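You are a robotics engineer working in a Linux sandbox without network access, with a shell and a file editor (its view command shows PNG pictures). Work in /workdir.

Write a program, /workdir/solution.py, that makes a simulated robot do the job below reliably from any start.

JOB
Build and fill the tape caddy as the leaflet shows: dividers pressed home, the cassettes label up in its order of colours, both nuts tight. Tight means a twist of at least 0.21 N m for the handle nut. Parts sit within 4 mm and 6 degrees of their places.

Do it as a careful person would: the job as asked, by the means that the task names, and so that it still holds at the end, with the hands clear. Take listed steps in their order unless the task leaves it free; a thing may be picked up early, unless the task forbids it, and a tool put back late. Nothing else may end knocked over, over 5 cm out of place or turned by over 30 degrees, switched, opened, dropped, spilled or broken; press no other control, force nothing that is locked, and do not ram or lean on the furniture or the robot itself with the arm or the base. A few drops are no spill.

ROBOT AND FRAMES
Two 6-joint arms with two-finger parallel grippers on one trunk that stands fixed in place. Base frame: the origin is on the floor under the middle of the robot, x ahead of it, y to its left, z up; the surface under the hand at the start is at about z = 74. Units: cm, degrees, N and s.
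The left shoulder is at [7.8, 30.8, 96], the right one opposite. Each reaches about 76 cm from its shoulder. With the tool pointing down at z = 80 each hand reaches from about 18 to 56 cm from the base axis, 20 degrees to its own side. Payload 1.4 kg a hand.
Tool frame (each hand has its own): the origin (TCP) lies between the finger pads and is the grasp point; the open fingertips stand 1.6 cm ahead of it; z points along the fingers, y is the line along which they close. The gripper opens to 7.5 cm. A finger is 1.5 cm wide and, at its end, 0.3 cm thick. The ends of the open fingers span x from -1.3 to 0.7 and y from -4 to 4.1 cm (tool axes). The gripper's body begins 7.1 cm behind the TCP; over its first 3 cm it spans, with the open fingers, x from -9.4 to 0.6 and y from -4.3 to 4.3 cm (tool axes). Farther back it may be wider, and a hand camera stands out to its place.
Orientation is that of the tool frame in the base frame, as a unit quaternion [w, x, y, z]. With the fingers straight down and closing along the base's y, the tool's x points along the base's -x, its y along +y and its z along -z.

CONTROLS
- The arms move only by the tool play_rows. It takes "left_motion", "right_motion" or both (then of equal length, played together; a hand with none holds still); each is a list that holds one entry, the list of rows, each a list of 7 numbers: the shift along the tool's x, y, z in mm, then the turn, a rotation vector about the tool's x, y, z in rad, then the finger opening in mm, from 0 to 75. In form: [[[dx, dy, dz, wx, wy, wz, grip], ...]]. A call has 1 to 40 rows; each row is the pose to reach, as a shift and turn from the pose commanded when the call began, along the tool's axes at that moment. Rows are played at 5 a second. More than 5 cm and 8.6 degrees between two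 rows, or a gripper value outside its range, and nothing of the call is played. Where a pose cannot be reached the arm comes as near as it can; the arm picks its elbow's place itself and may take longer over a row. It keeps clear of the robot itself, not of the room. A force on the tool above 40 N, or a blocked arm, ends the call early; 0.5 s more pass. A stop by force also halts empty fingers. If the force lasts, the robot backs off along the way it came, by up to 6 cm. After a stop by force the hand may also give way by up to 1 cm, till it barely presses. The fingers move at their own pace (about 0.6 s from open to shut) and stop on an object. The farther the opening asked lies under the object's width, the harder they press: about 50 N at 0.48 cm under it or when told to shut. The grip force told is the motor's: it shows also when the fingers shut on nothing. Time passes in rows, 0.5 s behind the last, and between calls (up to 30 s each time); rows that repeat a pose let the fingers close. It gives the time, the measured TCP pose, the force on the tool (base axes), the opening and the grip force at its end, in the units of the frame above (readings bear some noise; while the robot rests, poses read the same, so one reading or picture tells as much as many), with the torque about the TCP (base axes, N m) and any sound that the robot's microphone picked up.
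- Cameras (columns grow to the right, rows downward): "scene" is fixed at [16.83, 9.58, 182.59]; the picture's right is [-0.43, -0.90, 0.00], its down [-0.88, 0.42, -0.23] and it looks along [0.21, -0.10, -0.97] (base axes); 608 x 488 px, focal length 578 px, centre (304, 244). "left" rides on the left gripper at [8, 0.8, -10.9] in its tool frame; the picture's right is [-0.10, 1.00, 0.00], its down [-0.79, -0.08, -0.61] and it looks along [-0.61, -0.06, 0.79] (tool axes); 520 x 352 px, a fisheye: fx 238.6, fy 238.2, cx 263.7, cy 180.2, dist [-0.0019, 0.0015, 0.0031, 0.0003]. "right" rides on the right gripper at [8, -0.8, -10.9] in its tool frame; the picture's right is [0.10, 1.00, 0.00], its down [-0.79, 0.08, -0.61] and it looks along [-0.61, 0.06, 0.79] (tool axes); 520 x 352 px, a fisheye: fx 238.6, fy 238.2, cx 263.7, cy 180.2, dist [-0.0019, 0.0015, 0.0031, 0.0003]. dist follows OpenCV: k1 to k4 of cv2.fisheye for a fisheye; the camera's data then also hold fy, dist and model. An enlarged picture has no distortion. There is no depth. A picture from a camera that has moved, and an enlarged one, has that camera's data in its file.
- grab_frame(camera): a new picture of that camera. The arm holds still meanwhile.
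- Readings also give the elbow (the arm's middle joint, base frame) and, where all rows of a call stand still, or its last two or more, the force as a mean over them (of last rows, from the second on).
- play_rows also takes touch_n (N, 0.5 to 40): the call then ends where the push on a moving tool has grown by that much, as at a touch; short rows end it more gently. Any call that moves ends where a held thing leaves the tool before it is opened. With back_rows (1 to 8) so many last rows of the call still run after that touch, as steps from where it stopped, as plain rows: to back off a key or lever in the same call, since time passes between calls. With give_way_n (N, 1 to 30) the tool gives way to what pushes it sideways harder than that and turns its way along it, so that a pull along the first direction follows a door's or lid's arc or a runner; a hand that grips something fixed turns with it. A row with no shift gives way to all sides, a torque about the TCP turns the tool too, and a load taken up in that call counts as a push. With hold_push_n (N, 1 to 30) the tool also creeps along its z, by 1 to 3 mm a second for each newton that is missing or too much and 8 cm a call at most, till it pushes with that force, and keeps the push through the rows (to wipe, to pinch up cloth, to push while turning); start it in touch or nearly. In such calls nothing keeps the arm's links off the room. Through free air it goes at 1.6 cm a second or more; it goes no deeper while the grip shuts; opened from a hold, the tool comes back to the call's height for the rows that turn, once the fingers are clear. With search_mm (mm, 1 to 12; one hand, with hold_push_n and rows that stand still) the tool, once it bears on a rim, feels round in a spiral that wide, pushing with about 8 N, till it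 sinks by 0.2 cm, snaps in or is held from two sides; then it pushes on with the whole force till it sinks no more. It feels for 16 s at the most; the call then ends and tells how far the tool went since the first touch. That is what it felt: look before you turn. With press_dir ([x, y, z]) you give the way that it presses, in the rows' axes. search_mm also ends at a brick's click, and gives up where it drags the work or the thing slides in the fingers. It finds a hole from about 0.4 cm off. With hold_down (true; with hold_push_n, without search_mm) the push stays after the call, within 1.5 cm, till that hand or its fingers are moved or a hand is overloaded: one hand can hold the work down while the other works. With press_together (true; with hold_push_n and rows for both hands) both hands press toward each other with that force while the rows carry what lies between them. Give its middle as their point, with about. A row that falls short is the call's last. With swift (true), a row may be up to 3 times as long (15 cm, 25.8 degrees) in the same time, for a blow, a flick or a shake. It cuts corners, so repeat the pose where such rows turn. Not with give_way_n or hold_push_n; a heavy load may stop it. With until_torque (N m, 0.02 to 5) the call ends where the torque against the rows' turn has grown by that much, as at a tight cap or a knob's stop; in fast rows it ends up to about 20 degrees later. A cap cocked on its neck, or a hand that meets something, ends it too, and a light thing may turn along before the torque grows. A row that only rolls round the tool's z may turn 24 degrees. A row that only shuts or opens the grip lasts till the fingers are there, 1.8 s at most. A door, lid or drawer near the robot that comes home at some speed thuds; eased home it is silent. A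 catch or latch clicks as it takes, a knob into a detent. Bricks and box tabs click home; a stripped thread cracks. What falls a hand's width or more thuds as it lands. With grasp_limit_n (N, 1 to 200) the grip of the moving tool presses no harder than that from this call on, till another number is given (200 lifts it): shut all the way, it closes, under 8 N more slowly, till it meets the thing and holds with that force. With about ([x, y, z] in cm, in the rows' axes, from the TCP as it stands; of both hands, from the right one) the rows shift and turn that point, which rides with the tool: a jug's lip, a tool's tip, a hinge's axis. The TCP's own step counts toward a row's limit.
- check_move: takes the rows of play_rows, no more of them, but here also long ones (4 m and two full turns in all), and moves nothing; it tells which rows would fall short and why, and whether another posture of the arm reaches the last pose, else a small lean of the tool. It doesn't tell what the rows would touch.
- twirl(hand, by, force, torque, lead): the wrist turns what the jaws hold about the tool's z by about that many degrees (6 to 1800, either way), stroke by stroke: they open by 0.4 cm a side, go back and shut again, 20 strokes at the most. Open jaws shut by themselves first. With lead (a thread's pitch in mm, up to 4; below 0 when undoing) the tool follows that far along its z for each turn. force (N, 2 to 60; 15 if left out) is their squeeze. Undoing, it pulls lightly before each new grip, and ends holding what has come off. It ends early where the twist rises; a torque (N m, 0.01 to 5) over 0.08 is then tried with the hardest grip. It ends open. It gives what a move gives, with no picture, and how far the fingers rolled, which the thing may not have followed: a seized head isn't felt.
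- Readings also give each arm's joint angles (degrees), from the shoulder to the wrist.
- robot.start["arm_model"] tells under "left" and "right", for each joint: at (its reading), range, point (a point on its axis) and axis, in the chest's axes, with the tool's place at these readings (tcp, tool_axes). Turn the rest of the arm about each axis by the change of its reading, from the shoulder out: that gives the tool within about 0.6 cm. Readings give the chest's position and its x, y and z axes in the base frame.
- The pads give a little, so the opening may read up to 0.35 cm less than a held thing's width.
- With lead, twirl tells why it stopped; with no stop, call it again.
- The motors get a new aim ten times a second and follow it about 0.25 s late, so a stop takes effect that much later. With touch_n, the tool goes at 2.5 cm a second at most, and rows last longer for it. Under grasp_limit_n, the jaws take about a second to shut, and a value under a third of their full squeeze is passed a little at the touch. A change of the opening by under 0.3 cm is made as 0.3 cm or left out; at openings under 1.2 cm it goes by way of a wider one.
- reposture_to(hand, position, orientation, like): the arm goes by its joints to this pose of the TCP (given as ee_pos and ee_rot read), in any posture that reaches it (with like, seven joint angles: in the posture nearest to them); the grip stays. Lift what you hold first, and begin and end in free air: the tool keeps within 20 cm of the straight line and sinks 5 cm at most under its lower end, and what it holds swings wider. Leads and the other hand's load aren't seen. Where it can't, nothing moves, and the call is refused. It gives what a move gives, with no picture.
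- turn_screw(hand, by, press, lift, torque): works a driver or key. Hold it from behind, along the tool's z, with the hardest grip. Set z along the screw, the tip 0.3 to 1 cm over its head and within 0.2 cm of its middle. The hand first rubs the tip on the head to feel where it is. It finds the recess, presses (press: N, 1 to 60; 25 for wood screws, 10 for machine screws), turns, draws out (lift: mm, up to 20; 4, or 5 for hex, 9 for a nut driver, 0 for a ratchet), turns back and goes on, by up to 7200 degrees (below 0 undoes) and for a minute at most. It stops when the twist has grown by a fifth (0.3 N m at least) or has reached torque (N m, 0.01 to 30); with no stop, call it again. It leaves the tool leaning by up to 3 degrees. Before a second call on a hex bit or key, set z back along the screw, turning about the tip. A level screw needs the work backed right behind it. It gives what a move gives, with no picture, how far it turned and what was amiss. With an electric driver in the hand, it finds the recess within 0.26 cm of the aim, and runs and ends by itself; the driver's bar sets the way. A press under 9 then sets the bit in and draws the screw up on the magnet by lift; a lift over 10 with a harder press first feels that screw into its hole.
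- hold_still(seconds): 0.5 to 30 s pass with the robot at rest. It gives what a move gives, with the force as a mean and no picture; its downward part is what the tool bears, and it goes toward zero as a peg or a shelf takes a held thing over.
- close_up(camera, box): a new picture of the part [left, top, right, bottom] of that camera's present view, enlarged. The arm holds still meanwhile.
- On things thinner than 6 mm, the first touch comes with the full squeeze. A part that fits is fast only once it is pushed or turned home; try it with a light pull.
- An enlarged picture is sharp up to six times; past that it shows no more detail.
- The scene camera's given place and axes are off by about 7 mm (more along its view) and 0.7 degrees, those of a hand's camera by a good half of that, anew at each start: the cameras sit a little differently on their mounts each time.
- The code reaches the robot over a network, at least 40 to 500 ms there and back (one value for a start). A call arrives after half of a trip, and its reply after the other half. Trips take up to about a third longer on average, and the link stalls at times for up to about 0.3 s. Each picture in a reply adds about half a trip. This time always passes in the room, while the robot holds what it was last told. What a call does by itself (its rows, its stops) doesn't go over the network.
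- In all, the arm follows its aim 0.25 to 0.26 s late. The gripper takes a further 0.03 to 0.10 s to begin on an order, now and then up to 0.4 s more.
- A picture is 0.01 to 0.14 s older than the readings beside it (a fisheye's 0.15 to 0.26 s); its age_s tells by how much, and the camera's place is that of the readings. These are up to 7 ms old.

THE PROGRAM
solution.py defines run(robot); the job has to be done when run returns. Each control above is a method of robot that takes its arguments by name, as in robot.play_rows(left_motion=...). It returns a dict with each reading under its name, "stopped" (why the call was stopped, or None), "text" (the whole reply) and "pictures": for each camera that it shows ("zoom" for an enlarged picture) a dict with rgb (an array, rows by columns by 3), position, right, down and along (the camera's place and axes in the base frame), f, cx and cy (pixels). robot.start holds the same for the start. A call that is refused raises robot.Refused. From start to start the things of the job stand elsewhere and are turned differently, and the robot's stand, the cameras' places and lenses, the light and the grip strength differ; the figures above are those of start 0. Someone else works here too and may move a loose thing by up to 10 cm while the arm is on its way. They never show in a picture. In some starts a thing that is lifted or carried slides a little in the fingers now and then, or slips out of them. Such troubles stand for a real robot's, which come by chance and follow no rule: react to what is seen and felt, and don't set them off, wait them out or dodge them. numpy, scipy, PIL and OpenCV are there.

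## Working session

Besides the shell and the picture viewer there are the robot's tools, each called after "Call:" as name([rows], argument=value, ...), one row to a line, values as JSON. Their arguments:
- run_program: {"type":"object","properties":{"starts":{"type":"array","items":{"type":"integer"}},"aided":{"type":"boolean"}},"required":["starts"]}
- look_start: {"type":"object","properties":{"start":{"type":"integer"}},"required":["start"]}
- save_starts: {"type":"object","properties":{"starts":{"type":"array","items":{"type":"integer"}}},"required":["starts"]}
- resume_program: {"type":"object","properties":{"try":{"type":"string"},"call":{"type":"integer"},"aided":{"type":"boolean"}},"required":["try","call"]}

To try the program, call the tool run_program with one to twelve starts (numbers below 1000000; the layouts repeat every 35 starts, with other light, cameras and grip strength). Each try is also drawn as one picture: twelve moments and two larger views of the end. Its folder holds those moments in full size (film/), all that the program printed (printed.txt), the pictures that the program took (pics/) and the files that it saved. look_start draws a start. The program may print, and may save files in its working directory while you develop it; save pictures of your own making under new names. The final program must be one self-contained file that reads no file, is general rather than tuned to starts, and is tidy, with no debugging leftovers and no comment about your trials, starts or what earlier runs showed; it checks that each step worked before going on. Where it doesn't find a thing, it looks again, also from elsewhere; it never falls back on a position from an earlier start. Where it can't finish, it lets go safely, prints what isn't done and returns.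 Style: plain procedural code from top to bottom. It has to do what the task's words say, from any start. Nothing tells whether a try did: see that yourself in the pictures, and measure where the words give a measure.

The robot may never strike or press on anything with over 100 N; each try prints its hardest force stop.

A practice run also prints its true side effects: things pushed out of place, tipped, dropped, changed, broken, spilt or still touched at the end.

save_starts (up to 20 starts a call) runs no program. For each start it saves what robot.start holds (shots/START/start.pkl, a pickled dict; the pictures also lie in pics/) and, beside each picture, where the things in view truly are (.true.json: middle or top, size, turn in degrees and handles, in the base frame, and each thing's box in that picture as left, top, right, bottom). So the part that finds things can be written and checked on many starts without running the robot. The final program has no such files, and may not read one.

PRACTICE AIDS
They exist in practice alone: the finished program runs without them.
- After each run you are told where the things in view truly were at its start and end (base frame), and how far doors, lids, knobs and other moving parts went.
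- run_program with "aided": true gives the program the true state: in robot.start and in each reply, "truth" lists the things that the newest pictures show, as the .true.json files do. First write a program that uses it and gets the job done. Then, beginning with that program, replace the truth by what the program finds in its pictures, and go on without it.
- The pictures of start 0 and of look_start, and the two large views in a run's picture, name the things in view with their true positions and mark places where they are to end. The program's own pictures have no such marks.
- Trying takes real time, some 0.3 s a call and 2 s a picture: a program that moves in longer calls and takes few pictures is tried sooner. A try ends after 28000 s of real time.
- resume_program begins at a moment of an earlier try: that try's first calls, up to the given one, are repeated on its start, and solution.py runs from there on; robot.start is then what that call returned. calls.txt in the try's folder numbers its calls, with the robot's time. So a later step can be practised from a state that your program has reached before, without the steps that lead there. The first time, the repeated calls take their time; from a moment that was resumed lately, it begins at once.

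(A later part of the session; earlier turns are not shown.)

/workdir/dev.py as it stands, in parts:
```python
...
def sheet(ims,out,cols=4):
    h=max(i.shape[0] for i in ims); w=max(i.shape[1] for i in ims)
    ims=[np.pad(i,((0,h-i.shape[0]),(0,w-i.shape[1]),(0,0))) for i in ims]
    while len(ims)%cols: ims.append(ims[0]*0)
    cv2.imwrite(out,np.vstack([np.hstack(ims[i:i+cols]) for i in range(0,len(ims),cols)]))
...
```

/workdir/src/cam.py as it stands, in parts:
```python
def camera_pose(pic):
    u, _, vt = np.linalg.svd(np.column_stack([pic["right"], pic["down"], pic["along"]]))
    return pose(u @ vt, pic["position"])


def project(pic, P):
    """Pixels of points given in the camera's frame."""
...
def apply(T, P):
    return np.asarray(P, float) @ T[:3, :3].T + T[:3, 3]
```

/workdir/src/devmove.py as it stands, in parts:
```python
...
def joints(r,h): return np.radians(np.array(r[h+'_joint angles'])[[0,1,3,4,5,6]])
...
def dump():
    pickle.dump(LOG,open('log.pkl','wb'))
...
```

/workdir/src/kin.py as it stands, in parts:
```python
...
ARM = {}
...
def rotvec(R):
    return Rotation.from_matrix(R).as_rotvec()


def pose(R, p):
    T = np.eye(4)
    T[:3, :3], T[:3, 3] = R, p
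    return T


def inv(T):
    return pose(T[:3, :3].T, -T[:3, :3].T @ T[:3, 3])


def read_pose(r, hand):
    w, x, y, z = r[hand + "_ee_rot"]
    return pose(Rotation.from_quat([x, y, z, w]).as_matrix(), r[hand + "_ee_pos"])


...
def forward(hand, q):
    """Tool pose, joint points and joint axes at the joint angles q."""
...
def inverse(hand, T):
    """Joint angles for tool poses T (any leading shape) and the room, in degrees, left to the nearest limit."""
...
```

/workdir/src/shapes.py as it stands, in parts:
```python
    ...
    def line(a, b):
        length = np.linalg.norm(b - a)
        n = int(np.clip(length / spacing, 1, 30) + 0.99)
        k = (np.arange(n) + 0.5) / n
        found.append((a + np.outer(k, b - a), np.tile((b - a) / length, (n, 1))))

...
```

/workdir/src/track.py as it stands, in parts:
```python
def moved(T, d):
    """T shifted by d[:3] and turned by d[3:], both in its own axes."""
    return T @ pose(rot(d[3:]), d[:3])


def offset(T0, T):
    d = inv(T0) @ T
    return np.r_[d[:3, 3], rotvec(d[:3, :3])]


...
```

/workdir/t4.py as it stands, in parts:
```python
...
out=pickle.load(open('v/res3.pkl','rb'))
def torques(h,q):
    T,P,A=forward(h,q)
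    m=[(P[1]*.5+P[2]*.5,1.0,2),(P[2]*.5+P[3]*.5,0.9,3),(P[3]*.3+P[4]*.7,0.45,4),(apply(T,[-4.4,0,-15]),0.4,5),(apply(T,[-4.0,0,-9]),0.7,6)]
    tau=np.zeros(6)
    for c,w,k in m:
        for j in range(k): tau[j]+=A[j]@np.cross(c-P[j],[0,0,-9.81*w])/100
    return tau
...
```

View /workdir/v/a.png

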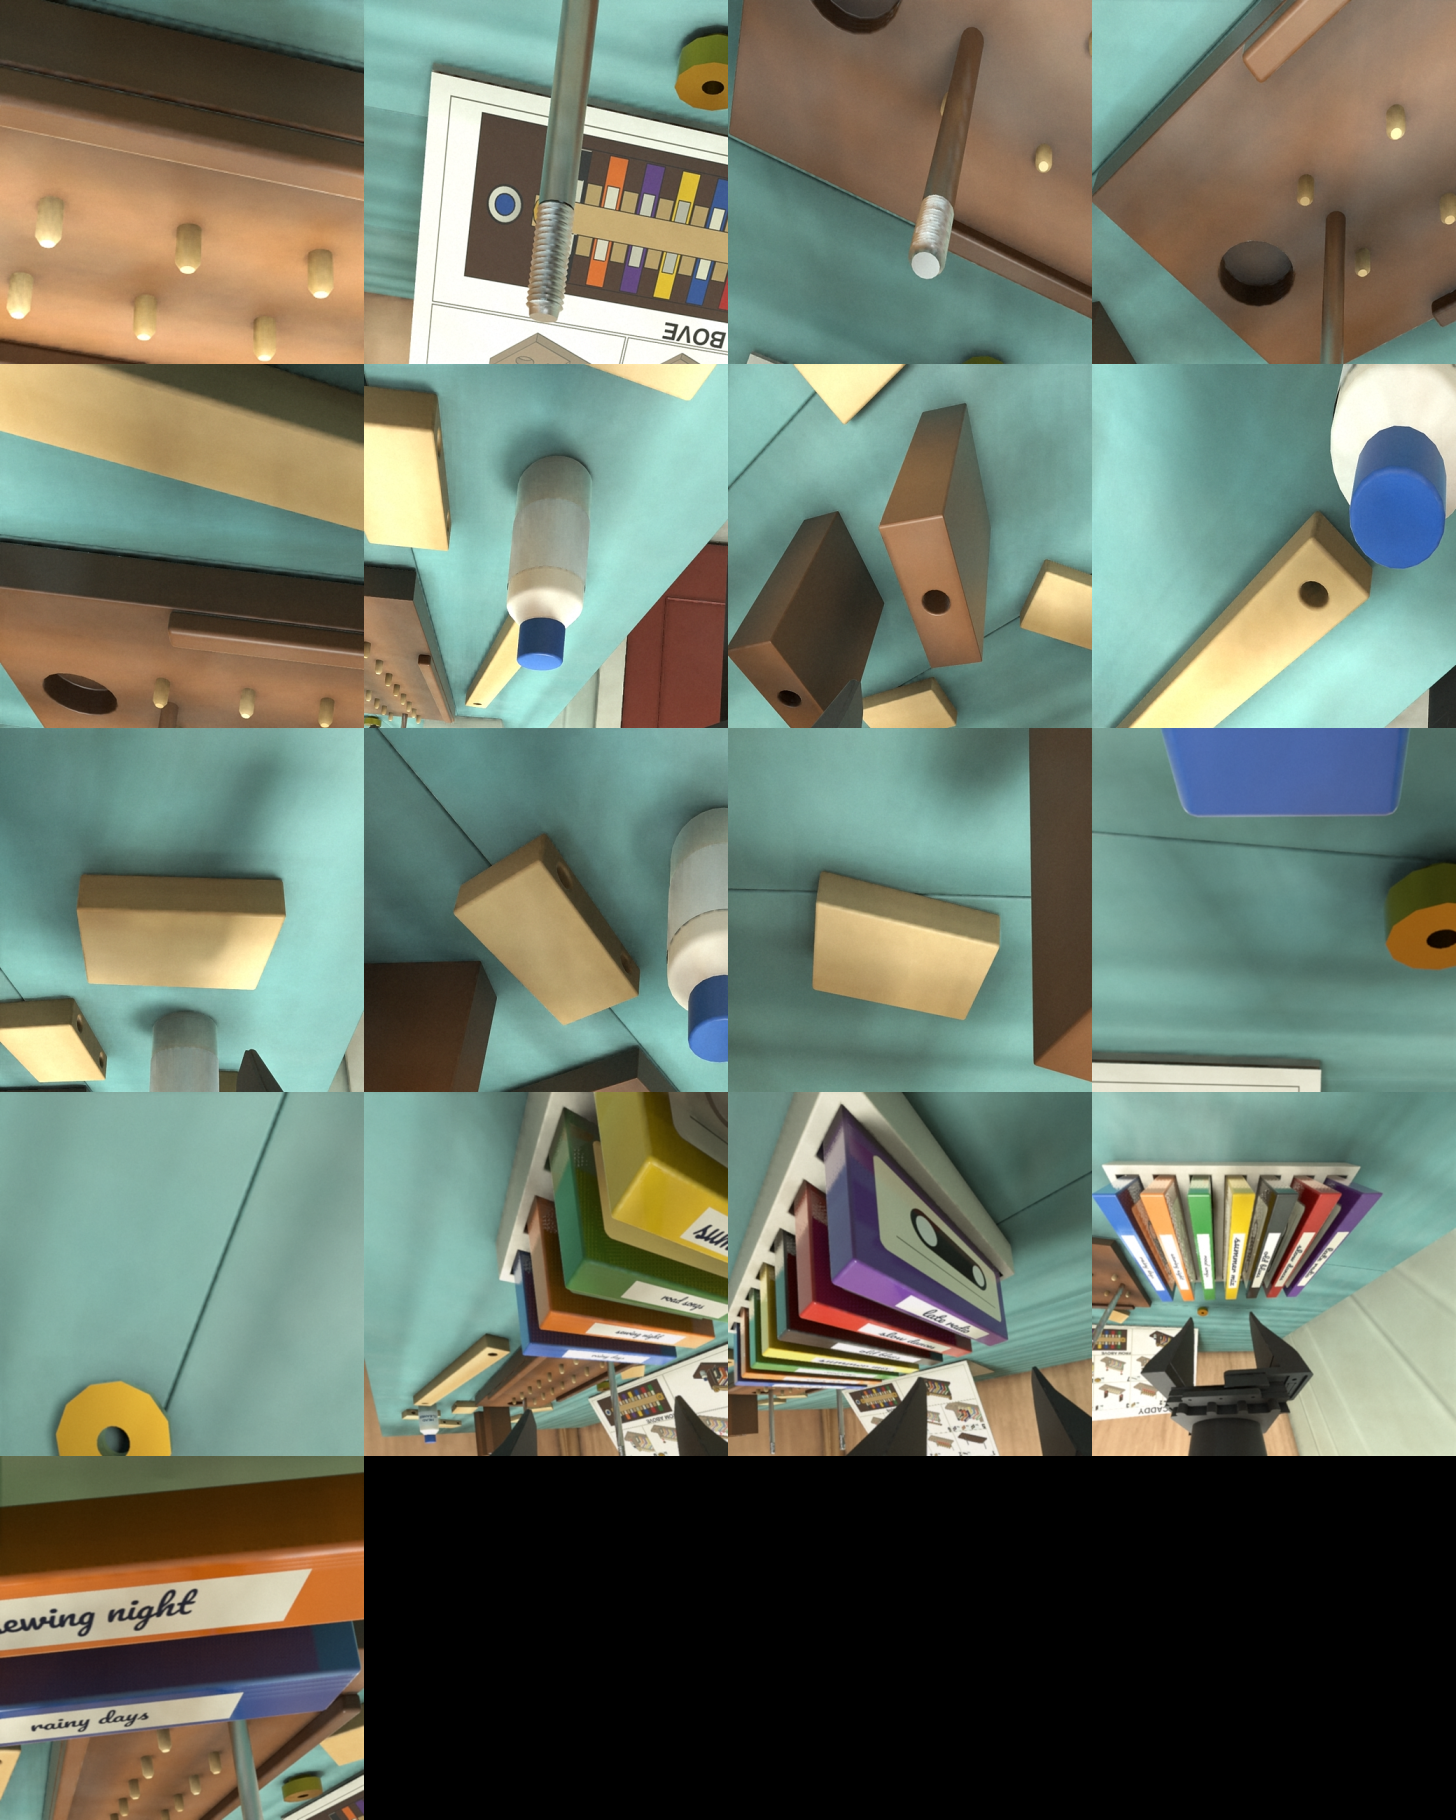

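```bash
cd /workdir && cat > t8.py <<'E'
exec(open('dev.py').read())
L=pickle.load(open('runs/007_start0/log.pkl','rb'))
l=L[4]; print(l['r']); print({k:v for k,v in l['pic'].items() if k!='rgb'})
ims=[]
for s,h in ((0,'right'),(3,'left'),(7,'right'),(11,'left')):
    d=pickle.load(open(f'shots/{s}/start.pkl','rb')); p=d['pictures'][h]
    print(s,h,{k:v for k,v in p.items() if k in('f','fy','cx','cy','dist')}); print(inv(read_pose(d,h))@camera_pose(p))
    ims.append(cv2.resize(p['rgb'][150:352,130:400,::-1].copy(),None,fx=2.8,fy=2.8,interpolation=cv2.INTER_CUBIC))
sheet(ims,'v/a.png',2)
E
python t8.py
```

```text
{'stopped': None, 'clock': 16.2, 'left_ee_pos': [32.61, 42.43, 107.08], 'left_ee_rot': [0.251, -0.208, 0.944, 0.056], 'left_force': [1.8, -0.2, 1.2], 'left_mean force': [0.64, 0.43, 0.74], 'left_wrist_torque': [-0.06, 0.03, 0.0], 'left_finger_gap': 7.5, 'left_grip_force': 0.0, 'left_joint angles': [-25.1, -10.1, 0.0, 95.0, 65.3, 89.9, -0.2], 'left_elbow': [3.59, 28.91, 122.01], 'right_ee_pos': [30.91, -30.78, 96.58], 'right_ee_rot': [0.069, -0.489, 0.848, 0.194], 'right_force': [-1.5, 0.2, -0.1], 'right_mean force': [-1.51, 0.6, -0.71], 'right_wrist_torque': [0.02, 0.0, -0.01], 'right_finger_gap': 7.5, 'right_grip_force': 0.0, 'right_joint angles': [-7.8, 5.4, 0.0, 102.4, 80.0, 67.4, -69.3], 'right_elbow': [10.5, -30.62, 122.3], 'chest position': [0.0, -0.01, 96.0], 'chest axes': [[1.0, 0.0, 0.0], [0.0, 1.0, 0.0], [0.0, 0.0, 1.0]]}
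{'position': array([ 28.27, -41.67, 103.81]), 'right': array([-0.901,  0.367,  0.231]), 'down': array([0.382, 0.421, 0.823]), 'along': array([ 0.205,  0.83 , -0.52 ]), 'f': 238.6, 'cx': 263.7, 'cy': 180.2, 'fy': 238.2, 'dist': array([-0.002,  0.002,  0.003,  0.   ]), 'model': 'fisheye', 'age_s': 0.192}
0 right {'f': 238.6, 'cx': 263.7, 'cy': 180.2, 'fy': 238.2, 'dist': array([-0.002,  0.002,  0.003,  0.   ])}
[[  0.095  -0.788  -0.609   7.841]
 [  0.995   0.076   0.058  -0.684]
 [  0.     -0.612   0.791 -10.76 ]
 [  0.      0.      0.      1.   ]]
3 left {'f': 238.6, 'cx': 263.7, 'cy': 180.2, 'fy': 238.2, 'dist': array([-0.002,  0.002,  0.003,  0.   ])}
[[ -0.097  -0.786  -0.611   8.061]
 [  0.995  -0.076  -0.06    0.725]
 [  0.001  -0.614   0.789 -10.969]
 [  0.      0.      0.      1.   ]]
7 right {'f': 238.6, 'cx': 263.7, 'cy': 180.2, 'fy': 238.2, 'dist': array([-0.002,  0.002,  0.003,  0.   ])}
[[  0.097  -0.788  -0.608   7.859]
 [  0.995   0.077   0.059  -0.713]
 [ -0.     -0.611   0.791 -10.753]
 [  0.      0.      0.      1.   ]]
11 left {'f': 238.6, 'cx': 263.7, 'cy': 180.2, 'fy': 238.2, 'dist': array([-0.002,  0.002,  0.003,  0.   ])}
[[ -0.1    -0.787  -0.608   8.086]
 [  0.995  -0.08   -0.06    0.696]
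 [ -0.002  -0.611   0.791 -10.975]
 [  0.      0.      0.      1.   ]]
```

View /workdir/v/a.png

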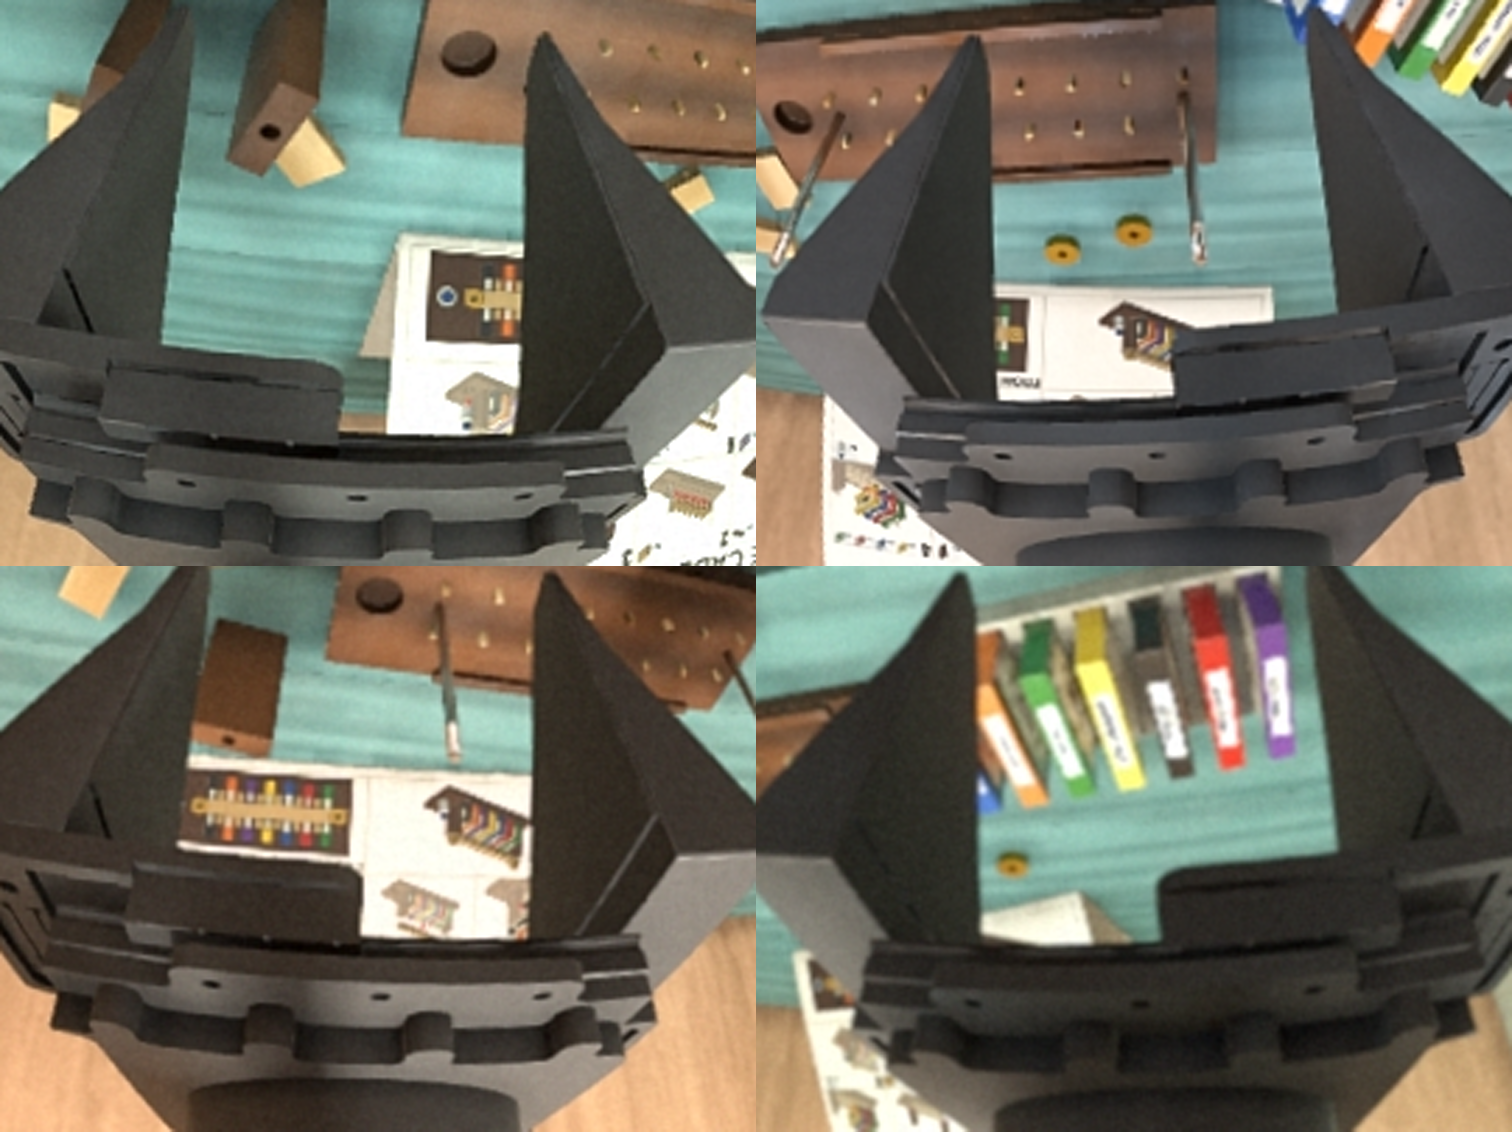

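```bash
cd /workdir && cat > t8.py <<'E'
exec(open('dev.py').read())
np.set_printoptions(precision=5)
L=pickle.load(open('runs/007_start0/log.pkl','rb'))[:-1]
print(L[4]['pic']['right'],L[4]['pic']['position'],L[5]['pic']['right'],L[5]['pic']['position'],L[5]['pic']['f'],L[5]['pic']['cx'],L[4]['pic']['dist'])
np.set_printoptions(precision=3)
for h in ('right','left'):
    M=[inv(read_pose(l['r'],h))@camera_pose(l['pic']) for l in L if l['cam']==h and l['tag']=='full']
    D=np.array([offset(M[0],m)*[1,1,1,57.3,57.3,57.3] for m in M]); print(h,np.mean([m[:3,3] for m in M],0),D.std(0))
    E=np.array([offset(forward(h,joints(l['r'],h))[0],read_pose(l['r'],h))*[1,1,1,57.3,57.3,57.3] for l in L if l['cam']==h and l['tag']=='full']); print(' fk',E.mean(0),E.std(0))
    E=np.array([offset(forward(h,inverse(h,read_pose(l['r'],h))[0])[0],read_pose(l['r'],h))*[1,1,1,57.3,57.3,57.3] for l in L if l['cam']==h and l['tag']=='full']); print(' fk(ik)',E.mean(0),E.std(0))
for s in range(20):
    d=pickle.load(open(f'shots/{s}/start.pkl','rb'))
    o=[]
    for h in ('right','left'):
        M=inv(read_pose(d,h))@camera_pose(d['pictures'][h]); o+=[M[:3,3],np.degrees(rotvec(M[:3,:3])).round(1)]
    print(s,*o,d['pictures']['right']['f'],d['pictures']['scene']['f'],d['chest position'])
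print(d['arm_model'])
E
python t8.py
```

```text
[-0.901   0.3672  0.231 ] [ 28.27 -41.67 103.81] [-0.901   0.3672  0.231 ] [ 28.27 -41.67 103.81] 666.8 404.7 [-0.0019  0.0015  0.0031  0.0003]
right [  7.847  -0.703 -10.753] [0.02  0.019 0.017 0.052 0.047 0.035]
 fk [-0.008  0.002  0.004 -0.009 -0.     0.022] [0.022 0.02  0.024 0.05  0.052 0.063]
 fk(ik) [-0.002 -0.005 -0.002  0.002 -0.002  0.   ] [0.001 0.001 0.001 0.001 0.001 0.001]
left [  8.06    0.718 -10.99 ] [0.018 0.021 0.015 0.042 0.047 0.046]
 fk [-0.001 -0.001 -0.014  0.006 -0.016  0.003] [0.028 0.022 0.018 0.066 0.04  0.063]
 fk(ik) [-0.002  0.004 -0.002 -0.001 -0.005 -0.004] [0.003 0.002 0.002 0.005 0.002 0.002]
0 [  7.841  -0.684 -10.76 ] [-30.5 -27.7  81.2] [  8.064   0.726 -10.971] [-28.5 -31.4  91.8] 238.6 578.3 [0.0, -0.01, 96.0]
1 [  7.866  -0.704 -10.753] [-30.6 -27.7  81.1] [  8.074   0.724 -10.992] [-28.6 -31.4  91.8] 238.6 519.2 [0.0, 0.0, 95.99]
2 [  7.859  -0.698 -10.748] [-30.5 -27.6  81.1] [  8.067   0.73  -10.985] [-28.4 -31.3  91.8] 238.6 534.7 [0.0, 0.0, 96.01]
3 [  7.883  -0.724 -10.745] [-30.7 -27.8  81.1] [  8.061   0.725 -10.969] [-28.5 -31.5  91.7] 238.6 670.4 [-0.01, 0.0, 96.0]
4 [  7.84  -0.73 -10.76] [-30.7 -27.8  81.1] [  8.071   0.728 -10.994] [-28.6 -31.4  91.8] 238.6 531.5 [0.02, 0.01, 95.99]
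5 [  7.851  -0.674 -10.75 ] [-30.4 -27.7  81.1] [  8.047   0.73  -10.997] [-28.3 -31.4  91.8] 238.6 516.9 [-0.01, 0.0, 95.99]
6 [  7.84   -0.691 -10.749] [-30.6 -27.7  81.1] [  8.043   0.72  -10.987] [-28.6 -31.4  91.8] 238.6 465.7 [0.01, -0.02, 95.98]
7 [  7.859  -0.713 -10.753] [-30.5 -27.7  81.1] [  8.033   0.712 -10.996] [-28.4 -31.3  91.7] 238.6 670.4 [-0.02, -0.0, 95.99]
8 [  7.843  -0.704 -10.745] [-30.6 -27.8  81.2] [  8.078   0.746 -10.998] [-28.5 -31.4  91.9] 238.6 502.6 [0.01, 0.03, 95.99]
9 [  7.874  -0.704 -10.739] [-30.7 -27.9  81. ] [  8.039   0.7   -10.998] [-28.6 -31.3  91.7] 238.6 562.2 [0.01, 0.01, 96.0]
10 [  7.845  -0.714 -10.759] [-30.5 -27.8  81.1] [  8.087   0.714 -10.97 ] [-28.4 -31.4  91.9] 238.6 456.6 [0.0, -0.01, 96.01]
11 [  7.841  -0.703 -10.761] [-30.6 -27.6  81.2] [  8.086   0.696 -10.975] [-28.5 -31.3  92. ] 238.6 445.3 [0.01, -0.0, 96.02]
12 [  7.851  -0.704 -10.77 ] [-30.6 -27.7  81.1] [  8.061   0.74  -11.013] [-28.4 -31.4  91.7] 238.6 466.0 [-0.0, 0.0, 96.01]
13 [  7.853  -0.677 -10.752] [-30.5 -27.8  81.1] [  8.045   0.708 -10.932] [-28.6 -31.4  91.8] 238.6 670.4 [-0.0, 0.01, 95.99]
14 [  7.863  -0.676 -10.743] [-30.4 -27.9  81.2] [  8.076   0.732 -10.987] [-28.4 -31.5  91.9] 238.6 395.3 [0.01, 0.01, 95.99]
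15 [  7.851  -0.704 -10.78 ] [-30.5 -27.7  81.2] [  8.058   0.706 -10.979] [-28.4 -31.3  91.9] 238.6 522.5 [0.02, 0.02, 95.99]
16 [  7.821  -0.68  -10.744] [-30.5 -27.7  81.2] [  8.066   0.722 -10.971] [-28.5 -31.4  91.8] 238.6 465.5 [-0.02, 0.01, 96.0]
17 [  7.843  -0.693 -10.756] [-30.6 -27.6  81.1] [  8.047   0.71  -10.997] [-28.5 -31.2  91.7] 238.6 670.4 [0.02, 0.01, 96.01]
18 [  7.862  -0.722 -10.772] [-30.5 -27.7  81.2] [  8.083   0.73  -10.986] [-28.4 -31.3  91.8] 238.6 509.6 [0.01, 0.01, 95.99]
19 [  7.821  -0.688 -10.766] [-30.5 -27.7  81.2] [  8.068   0.704 -11.   ] [-28.5 -31.3  91.8] 238.6 640.0 [-0.02, 0.01, 96.0]
{'left': {'at': [-27.16, 4.92, 0.0, 94.51, 80.44, 90.44, -26.84], 'range': [[-148.0, 173.0], [-88.0, 118.0], [0.0, 0.0], [2.0, 175.0], [-88.0, 88.0], [2.0, 178.0], [-118.0, 118.0]], 'point': [[6.0, 30.0, -4.09], [7.78, 30.91, 0.0], [7.78, 30.91, 0.0], [9.79, 31.94, 26.3], [32.17, 43.42, 28.21], [35.7, 45.24, 20.82], [32.18, 43.46, 17.28]], 'axis': [[0.0, 0.0, -1.0], [-0.4564, 0.8898, 0.0], [0.0, 0.0, 0.0], [-0.4564, 0.8898, 0.0], [-0.4564, 0.8898, 0.0], [0.8898, 0.4564, 0.0022], [0.0015, -0.0078, 1.0]], 'slides': [False, False, False, False, False, False, False], 'tcp': [27.76, 43.54, 4.19], 'tool_axes': [[-1.0, -0.0056, 0.0015], [-0.0056, 1.0, 0.0078], [-0.0015, 0.0078, -1.0]]}, 'right': {'at': [12.04, 16.7, 0.0, 83.08, 79.97, 89.7, 11.78], 'range': [[-148.0, 173.0], [-88.0, 118.0], [0.0, 0.0], [2.0, 175.0], [-88.0, 88.0], [2.0, 178.0], [-118.0, 118.0]], 'point': [[6.0, -30.0, -4.09], [7.96, -29.58, 0.0], [7.96, -29.58, 0.0], [15.38, -28.0, 25.29], [39.99, -22.75, 27.04], [43.88, -21.92, 19.66], [40.03, -22.72, 16.11]], 'axis': [[0.0, 0.0, 1.0], [-0.2086, 0.978, 0.0], [0.0, 0.0, 0.0], [-0.2086, 0.978, 0.0], [-0.2086, 0.978, 0.0], [-0.978, -0.2086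, -0.0045], [0.0033, 0.0061, -1.0]], 'slides': [False, False, False, False, False, False, False], 'tcp': [35.67, -22.66, 2.99], 'tool_axes': [[-1.0, -0.0046, -0.0033], [-0.0046, 1.0, 0.006], [0.0033, 0.0061, -1.0]]}}
```

```bash
cd /workdir && cat t3.py && cat > t9.py <<'E'
exec(open('t4.py').read().split("for h in ('right','left')")[0])
L=pickle.load(open('runs/007_start0/log.pkl','rb'))[:-1]
np.set_printoptions(precision=3)
print(out[0].keys())
MT={}
for h in ('right','left'):
    V=[o for o in out if o['h']==h and o['i'] not in (0,30)]
    Ms=[inv(read_pose(o['r'],h))@o['Cr'] for o in V]
    mount=moved(Ms[0],np.mean([offset(Ms[0],m) for m in Ms],0))
    Q=[inverse(h,o['Cr']@inv(mount))[0] for o in V]; TAU=[torques(h,q) for q in Q]
    DQ=[np.degrees(joints(o['r'],h)-joints(L[2*o['i']-2]['r'],h)) for o in V]
    U=np.array([1,1,1,.01745,.01745,.01745])
    def model(x,k,mode):
        dq=x[:6]+x[12:18]*TAU[k]+x[18:24]*np.tanh(DQ[k]/2)*('d' in mode)+x[30:36]*np.tanh(TAU[k]/0.15)*('p' in mode)
        F=pose(np.eye(3),ARM[h]['foot'])
        return moved(moved(F,x[24:30]*U)@inv(F)@forward(h,Q[k]+np.radians(dq))[0]@mount,x[6:12]*U)
    for mode in ('','d','p','dp'):
        def f(x):
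            r=[offset(model(x,k,mode),o['C'])*[20,20,20,700,700,700] for k,o in enumerate(V)]
            return np.r_[np.concatenate(r),x[6:9]/.3,x[9:12]/.3,x[:6]/3,x[12:]/1]
        s=least_squares(f,np.zeros(36),loss='soft_l1',max_nfev=15)
        r=np.array([offset(model(s.x,k,mode),o['C'])*[10,10,10,57.3,57.3,57.3] for k,o in enumerate(V)])
        x=s.x.round(2); sd=np.sqrt(np.diag(np.linalg.inv(s.jac.T@s.jac)))
        print(h,mode,'rms',r.std(0).round(2),'off',x[:6],'\n    mount',x[6:12],sd[6:12],'\n      comp',x[13:17],'dir',x[18:24],'base',x[24:30],'play',x[30:])
        MT[h]=moved(mount,s.x[6:12]*U)
    print(MT[h])
pickle.dump(MT,open('v/mount0.pkl','wb'))
E
python t9.py
```

```text
exec(open('dev.py').read())
L=pickle.load(open('runs/007_start0/log.pkl','rb')); B=L[-1]['B']; L=L[:-1]
G2,res=pickle.load(open('v/res2.pkl','rb'))
G.update(G2); G.update(plate=2.0,mid=-2.4,pitch=3.35,rod=12.025,dy=1.9,dyu=1.9,dr=0.3,dh=0.9,th=0.2,tip=0.18,rr=0.375,rail=0.9,rail_w=1.0,rail_l=22,rail_y=6.1,rx=13.7,rad=1.62,bev=0.02,rbev=0.2)
shape=base_shape(G)+[box([0,0,-1],[150,100,2],'table',edges=False)]
for off in (0,-0.5):
  out=[];D=[]
  for i,T in res:
    e=L[2*i+1]; C=camera_pose(e['pic']); C1=B@inv(T)
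    oth=world0(C1)[1:]+spread_out(hand_shape(7.5,0.5),inv(C)@read_pose(e['r'],e['cam']))
    pz,pf=({**x['pic'],'cx':x['pic']['cx']+off,'cy':x['pic']['cy']+off} for x in (e,L[2*i]))
    T1,c1,s1,n1=match([pz],T,cam_cov(T,1,2),shape,oth,inv(C1)[:3,2],False)
    T2,c2,s2,n2=match([pf],T1,cam_cov(T,1,2),shape,oth,inv(C1)[:3,2],False)
    # mean pixel difference
    X=np.array([[0,0,2.],[8,0,2],[-8,0,2]])
    D.append(np.r_[(project(pf,apply(T2,X))-project(pf,apply(T1,X))).mean(0),np.degrees(offset(inv(T1),inv(T2))[3:]),offset(inv(T1),inv(T2))[:3],s1,s2])
    out.append(dict(h=e['cam'],r=e['r'],C=B@inv(T1),Cr=C,cov=c1,T=T1,i=i))
  print(off,np.median(D,0),np.std(D,0))
pickle.dump(out,open('v/res3.pkl','wb'))
print(np.sqrt(np.diag(out[5]['cov'])))
dict_keys(['h', 'r', 'C', 'Cr', 'cov', 'T', 'i'])
right  rms [0.32 0.54 0.56 0.08 0.1  0.08] off [-0.26  0.37 -0.48  1.66 -1.27 -2.07] 
    mount [ 0.15 -0.43  0.09 -0.18 -0.06 -0.11] [0.072 0.034 0.034 0.04  0.194 0.249] 
      comp [ 0.05 -0.04  0.58  0.66] dir [-0. -0. -0. -0. -0.  0.] base [ 0.45 -0.03 -0.44  0.04 -0.97 -0.03] play [0. 0. 0. 0. 0. 0.]
right d rms [0.33 0.52 0.5  0.08 0.08 0.07] off [-0.25  0.52 -0.62  1.72 -1.27 -2.08] 
    mount [ 0.16 -0.45  0.09 -0.17 -0.07 -0.12] [0.074 0.035 0.035 0.04  0.197 0.253] 
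      comp [ 0.06 -0.04  0.57  0.66] dir [-0.09 -0.02  0.01  0.01 -0.04 -0.01] base [ 0.42 -0.04 -0.44  0.05 -1.04 -0.03] play [0. 0. 0. 0. 0. 0.]
right p rms [0.3  0.53 0.56 0.08 0.1  0.07] off [-0.24  0.37 -0.28  1.59 -1.27 -2.05] 
    mount [ 0.16 -0.43  0.09 -0.2  -0.05 -0.1 ] [0.072 0.034 0.034 0.041 0.192 0.246] 
      comp [ 0.05 -0.07  0.4   0.47] dir [-0.  0.  0.  0.  0. -0.] base [ 0.45 -0.04 -0.42  0.02 -0.96 -0.03] play [-0.    0.04 -0.03  0.17  0.08  0.38]
right dp rms [0.31 0.5  0.48 0.07 0.08 0.05] off [-0.23  0.56 -0.42  1.64 -1.27 -2.06] 
    mount [ 0.17 -0.45  0.09 -0.2  -0.05 -0.11] [0.072 0.034 0.034 0.04  0.194 0.248] 
      comp [ 0.04 -0.06  0.34  0.34] dir [-0.1  -0.02  0.   -0.   -0.04 -0.02] base [ 0.42 -0.05 -0.42  0.05 -1.06 -0.03] play [ 0.    0.06 -0.05  0.2   0.14  0.37]
[[  0.098  -0.784  -0.612   8.163]
 [  0.995   0.079   0.058  -0.565]
 [  0.003  -0.615   0.788 -10.401]
 [  0.      0.      0.      1.   ]]
left  rms [0.42 0.65 0.44 0.1  0.07 0.08] off [ 0.51  0.05 -0.05 -2.55  2.05 -0.06] 
    mount [-0.04 -0.12  0.3  -0.01  0.2   0.16] [0.082 0.041 0.036 0.05  0.223 0.286] 
      comp [ 0.06 -0.03  0.55  1.01] dir [-0.  0. -0.  0.  0. -0.] base [-1.07 -0.09 -0.04 -0.26 -0.91 -0.06] play [0. 0. 0. 0. 0. 0.]
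left d rms [0.39 0.63 0.45 0.09 0.08 0.06] off [ 0.51  0.1   0.04 -2.68  2.06 -0.05] 
    mount [-0.04 -0.11  0.27 -0.03  0.21  0.16] [0.082 0.04  0.038 0.048 0.224 0.287] 
      comp [ 0.06 -0.03  0.57  0.98] dir [-0.05 -0.07 -0.02  0.01 -0.03 -0.05] base [-1.08 -0.11  0.   -0.24 -0.89 -0.06] play [0. 0. 0. 0. 0. 0.]
left p rms [0.36 0.65 0.42 0.08 0.08 0.07] off [ 0.49  0.16  0.04 -2.65  2.04 -0.09] 
    mount [-0.03 -0.12  0.29 -0.    0.21  0.16] [0.082 0.04  0.034 0.046 0.223 0.285] 
      comp [ 0.04 -0.03  0.29  0.67] dir [-0. -0. -0. -0.  0. -0.] base [-1.07 -0.11 -0.01 -0.25 -0.92 -0.05] play [-0.    0.02  0.    0.22  0.11 -0.19]
left dp rms [0.35 0.62 0.4  0.08 0.08 0.06] off [ 0.5   0.17  0.19 -2.62  2.04 -0.08] 
    mount [-0.03 -0.11  0.26 -0.01  0.22  0.17] [0.083 0.039 0.037 0.048 0.227 0.291] 
      comp [ 0.04 -0.08  0.36  0.67] dir [-0.05 -0.05 -0.01  0.02 -0.03 -0.04] base [-1.07 -0.12 -0.05 -0.25 -0.9  -0.04] play [-0.    0.02  0.02  0.21  0.1  -0.15]
[[ -0.098  -0.786  -0.61    7.994]
 [  0.995  -0.08   -0.057   0.678]
 [ -0.005  -0.612   0.791 -10.717]
 [  0.      0.      0.      1.   ]]
```

```bash
cd /workdir && cat > t10.py <<'E'
exec(open('dev.py').read())
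L=pickle.load(open('runs/007_start0/log.pkl','rb'))[:-1]
MT=pickle.load(open('v/mount0.pkl','rb'))
ims=[]
for h in ('right','left'):
    P=[l['pic'] for l in L if l['cam']==h and l['tag']=='full']
    mean=np.mean([p['rgb'].astype(np.float32) for p in P],0)
    pic={**P[0],'cx':P[0]['cx']-.5,'cy':P[0]['cy']-.5}
    # rectify on planes y=+-3.75 (x,z) and x=0.6 (y,z)
    k=50
    for plane,val in (('y',3.75),('y',-3.75),('x',0.6)):
        zs=np.arange(2.5,-7,-1/k)
        a=np.arange(-7,2,1/k) if plane=='y' else np.arange(-7,7,1/k)
        A,Z=np.meshgrid(a,zs)
        X=np.stack([A,A*0+val,Z],-1) if plane=='y' else np.stack([A*0+val,A,Z],-1)
        uv=project(pic,apply(inv(MT[h]),X)).astype(np.float32)
        im=cv2.remap(mean,uv[...,0],uv[...,1],cv2.INTER_CUBIC)
        im=np.clip((im/255)**0.7*300,0,255).astype(np.uint8)[...,::-1].copy()
        for g in np.arange(-7,8):
            c=int(round((g-a[0])*k)); cv2.line(im,(c,0),(c,im.shape[0]),(0,0,255) if g==0 else (0,255,255),1)
            r=int(round((zs[0]-g)*k)); cv2.line(im,(0,r),(im.shape[1],r),(0,0,255) if g==0 else (0,255,255),1)
        ims.append(im)
cv2.imwrite('v/a.png',np.vstack([np.hstack(ims[:3]),np.hstack(ims[3:])]))
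E
python t10.py
```

```text
(no output)
```

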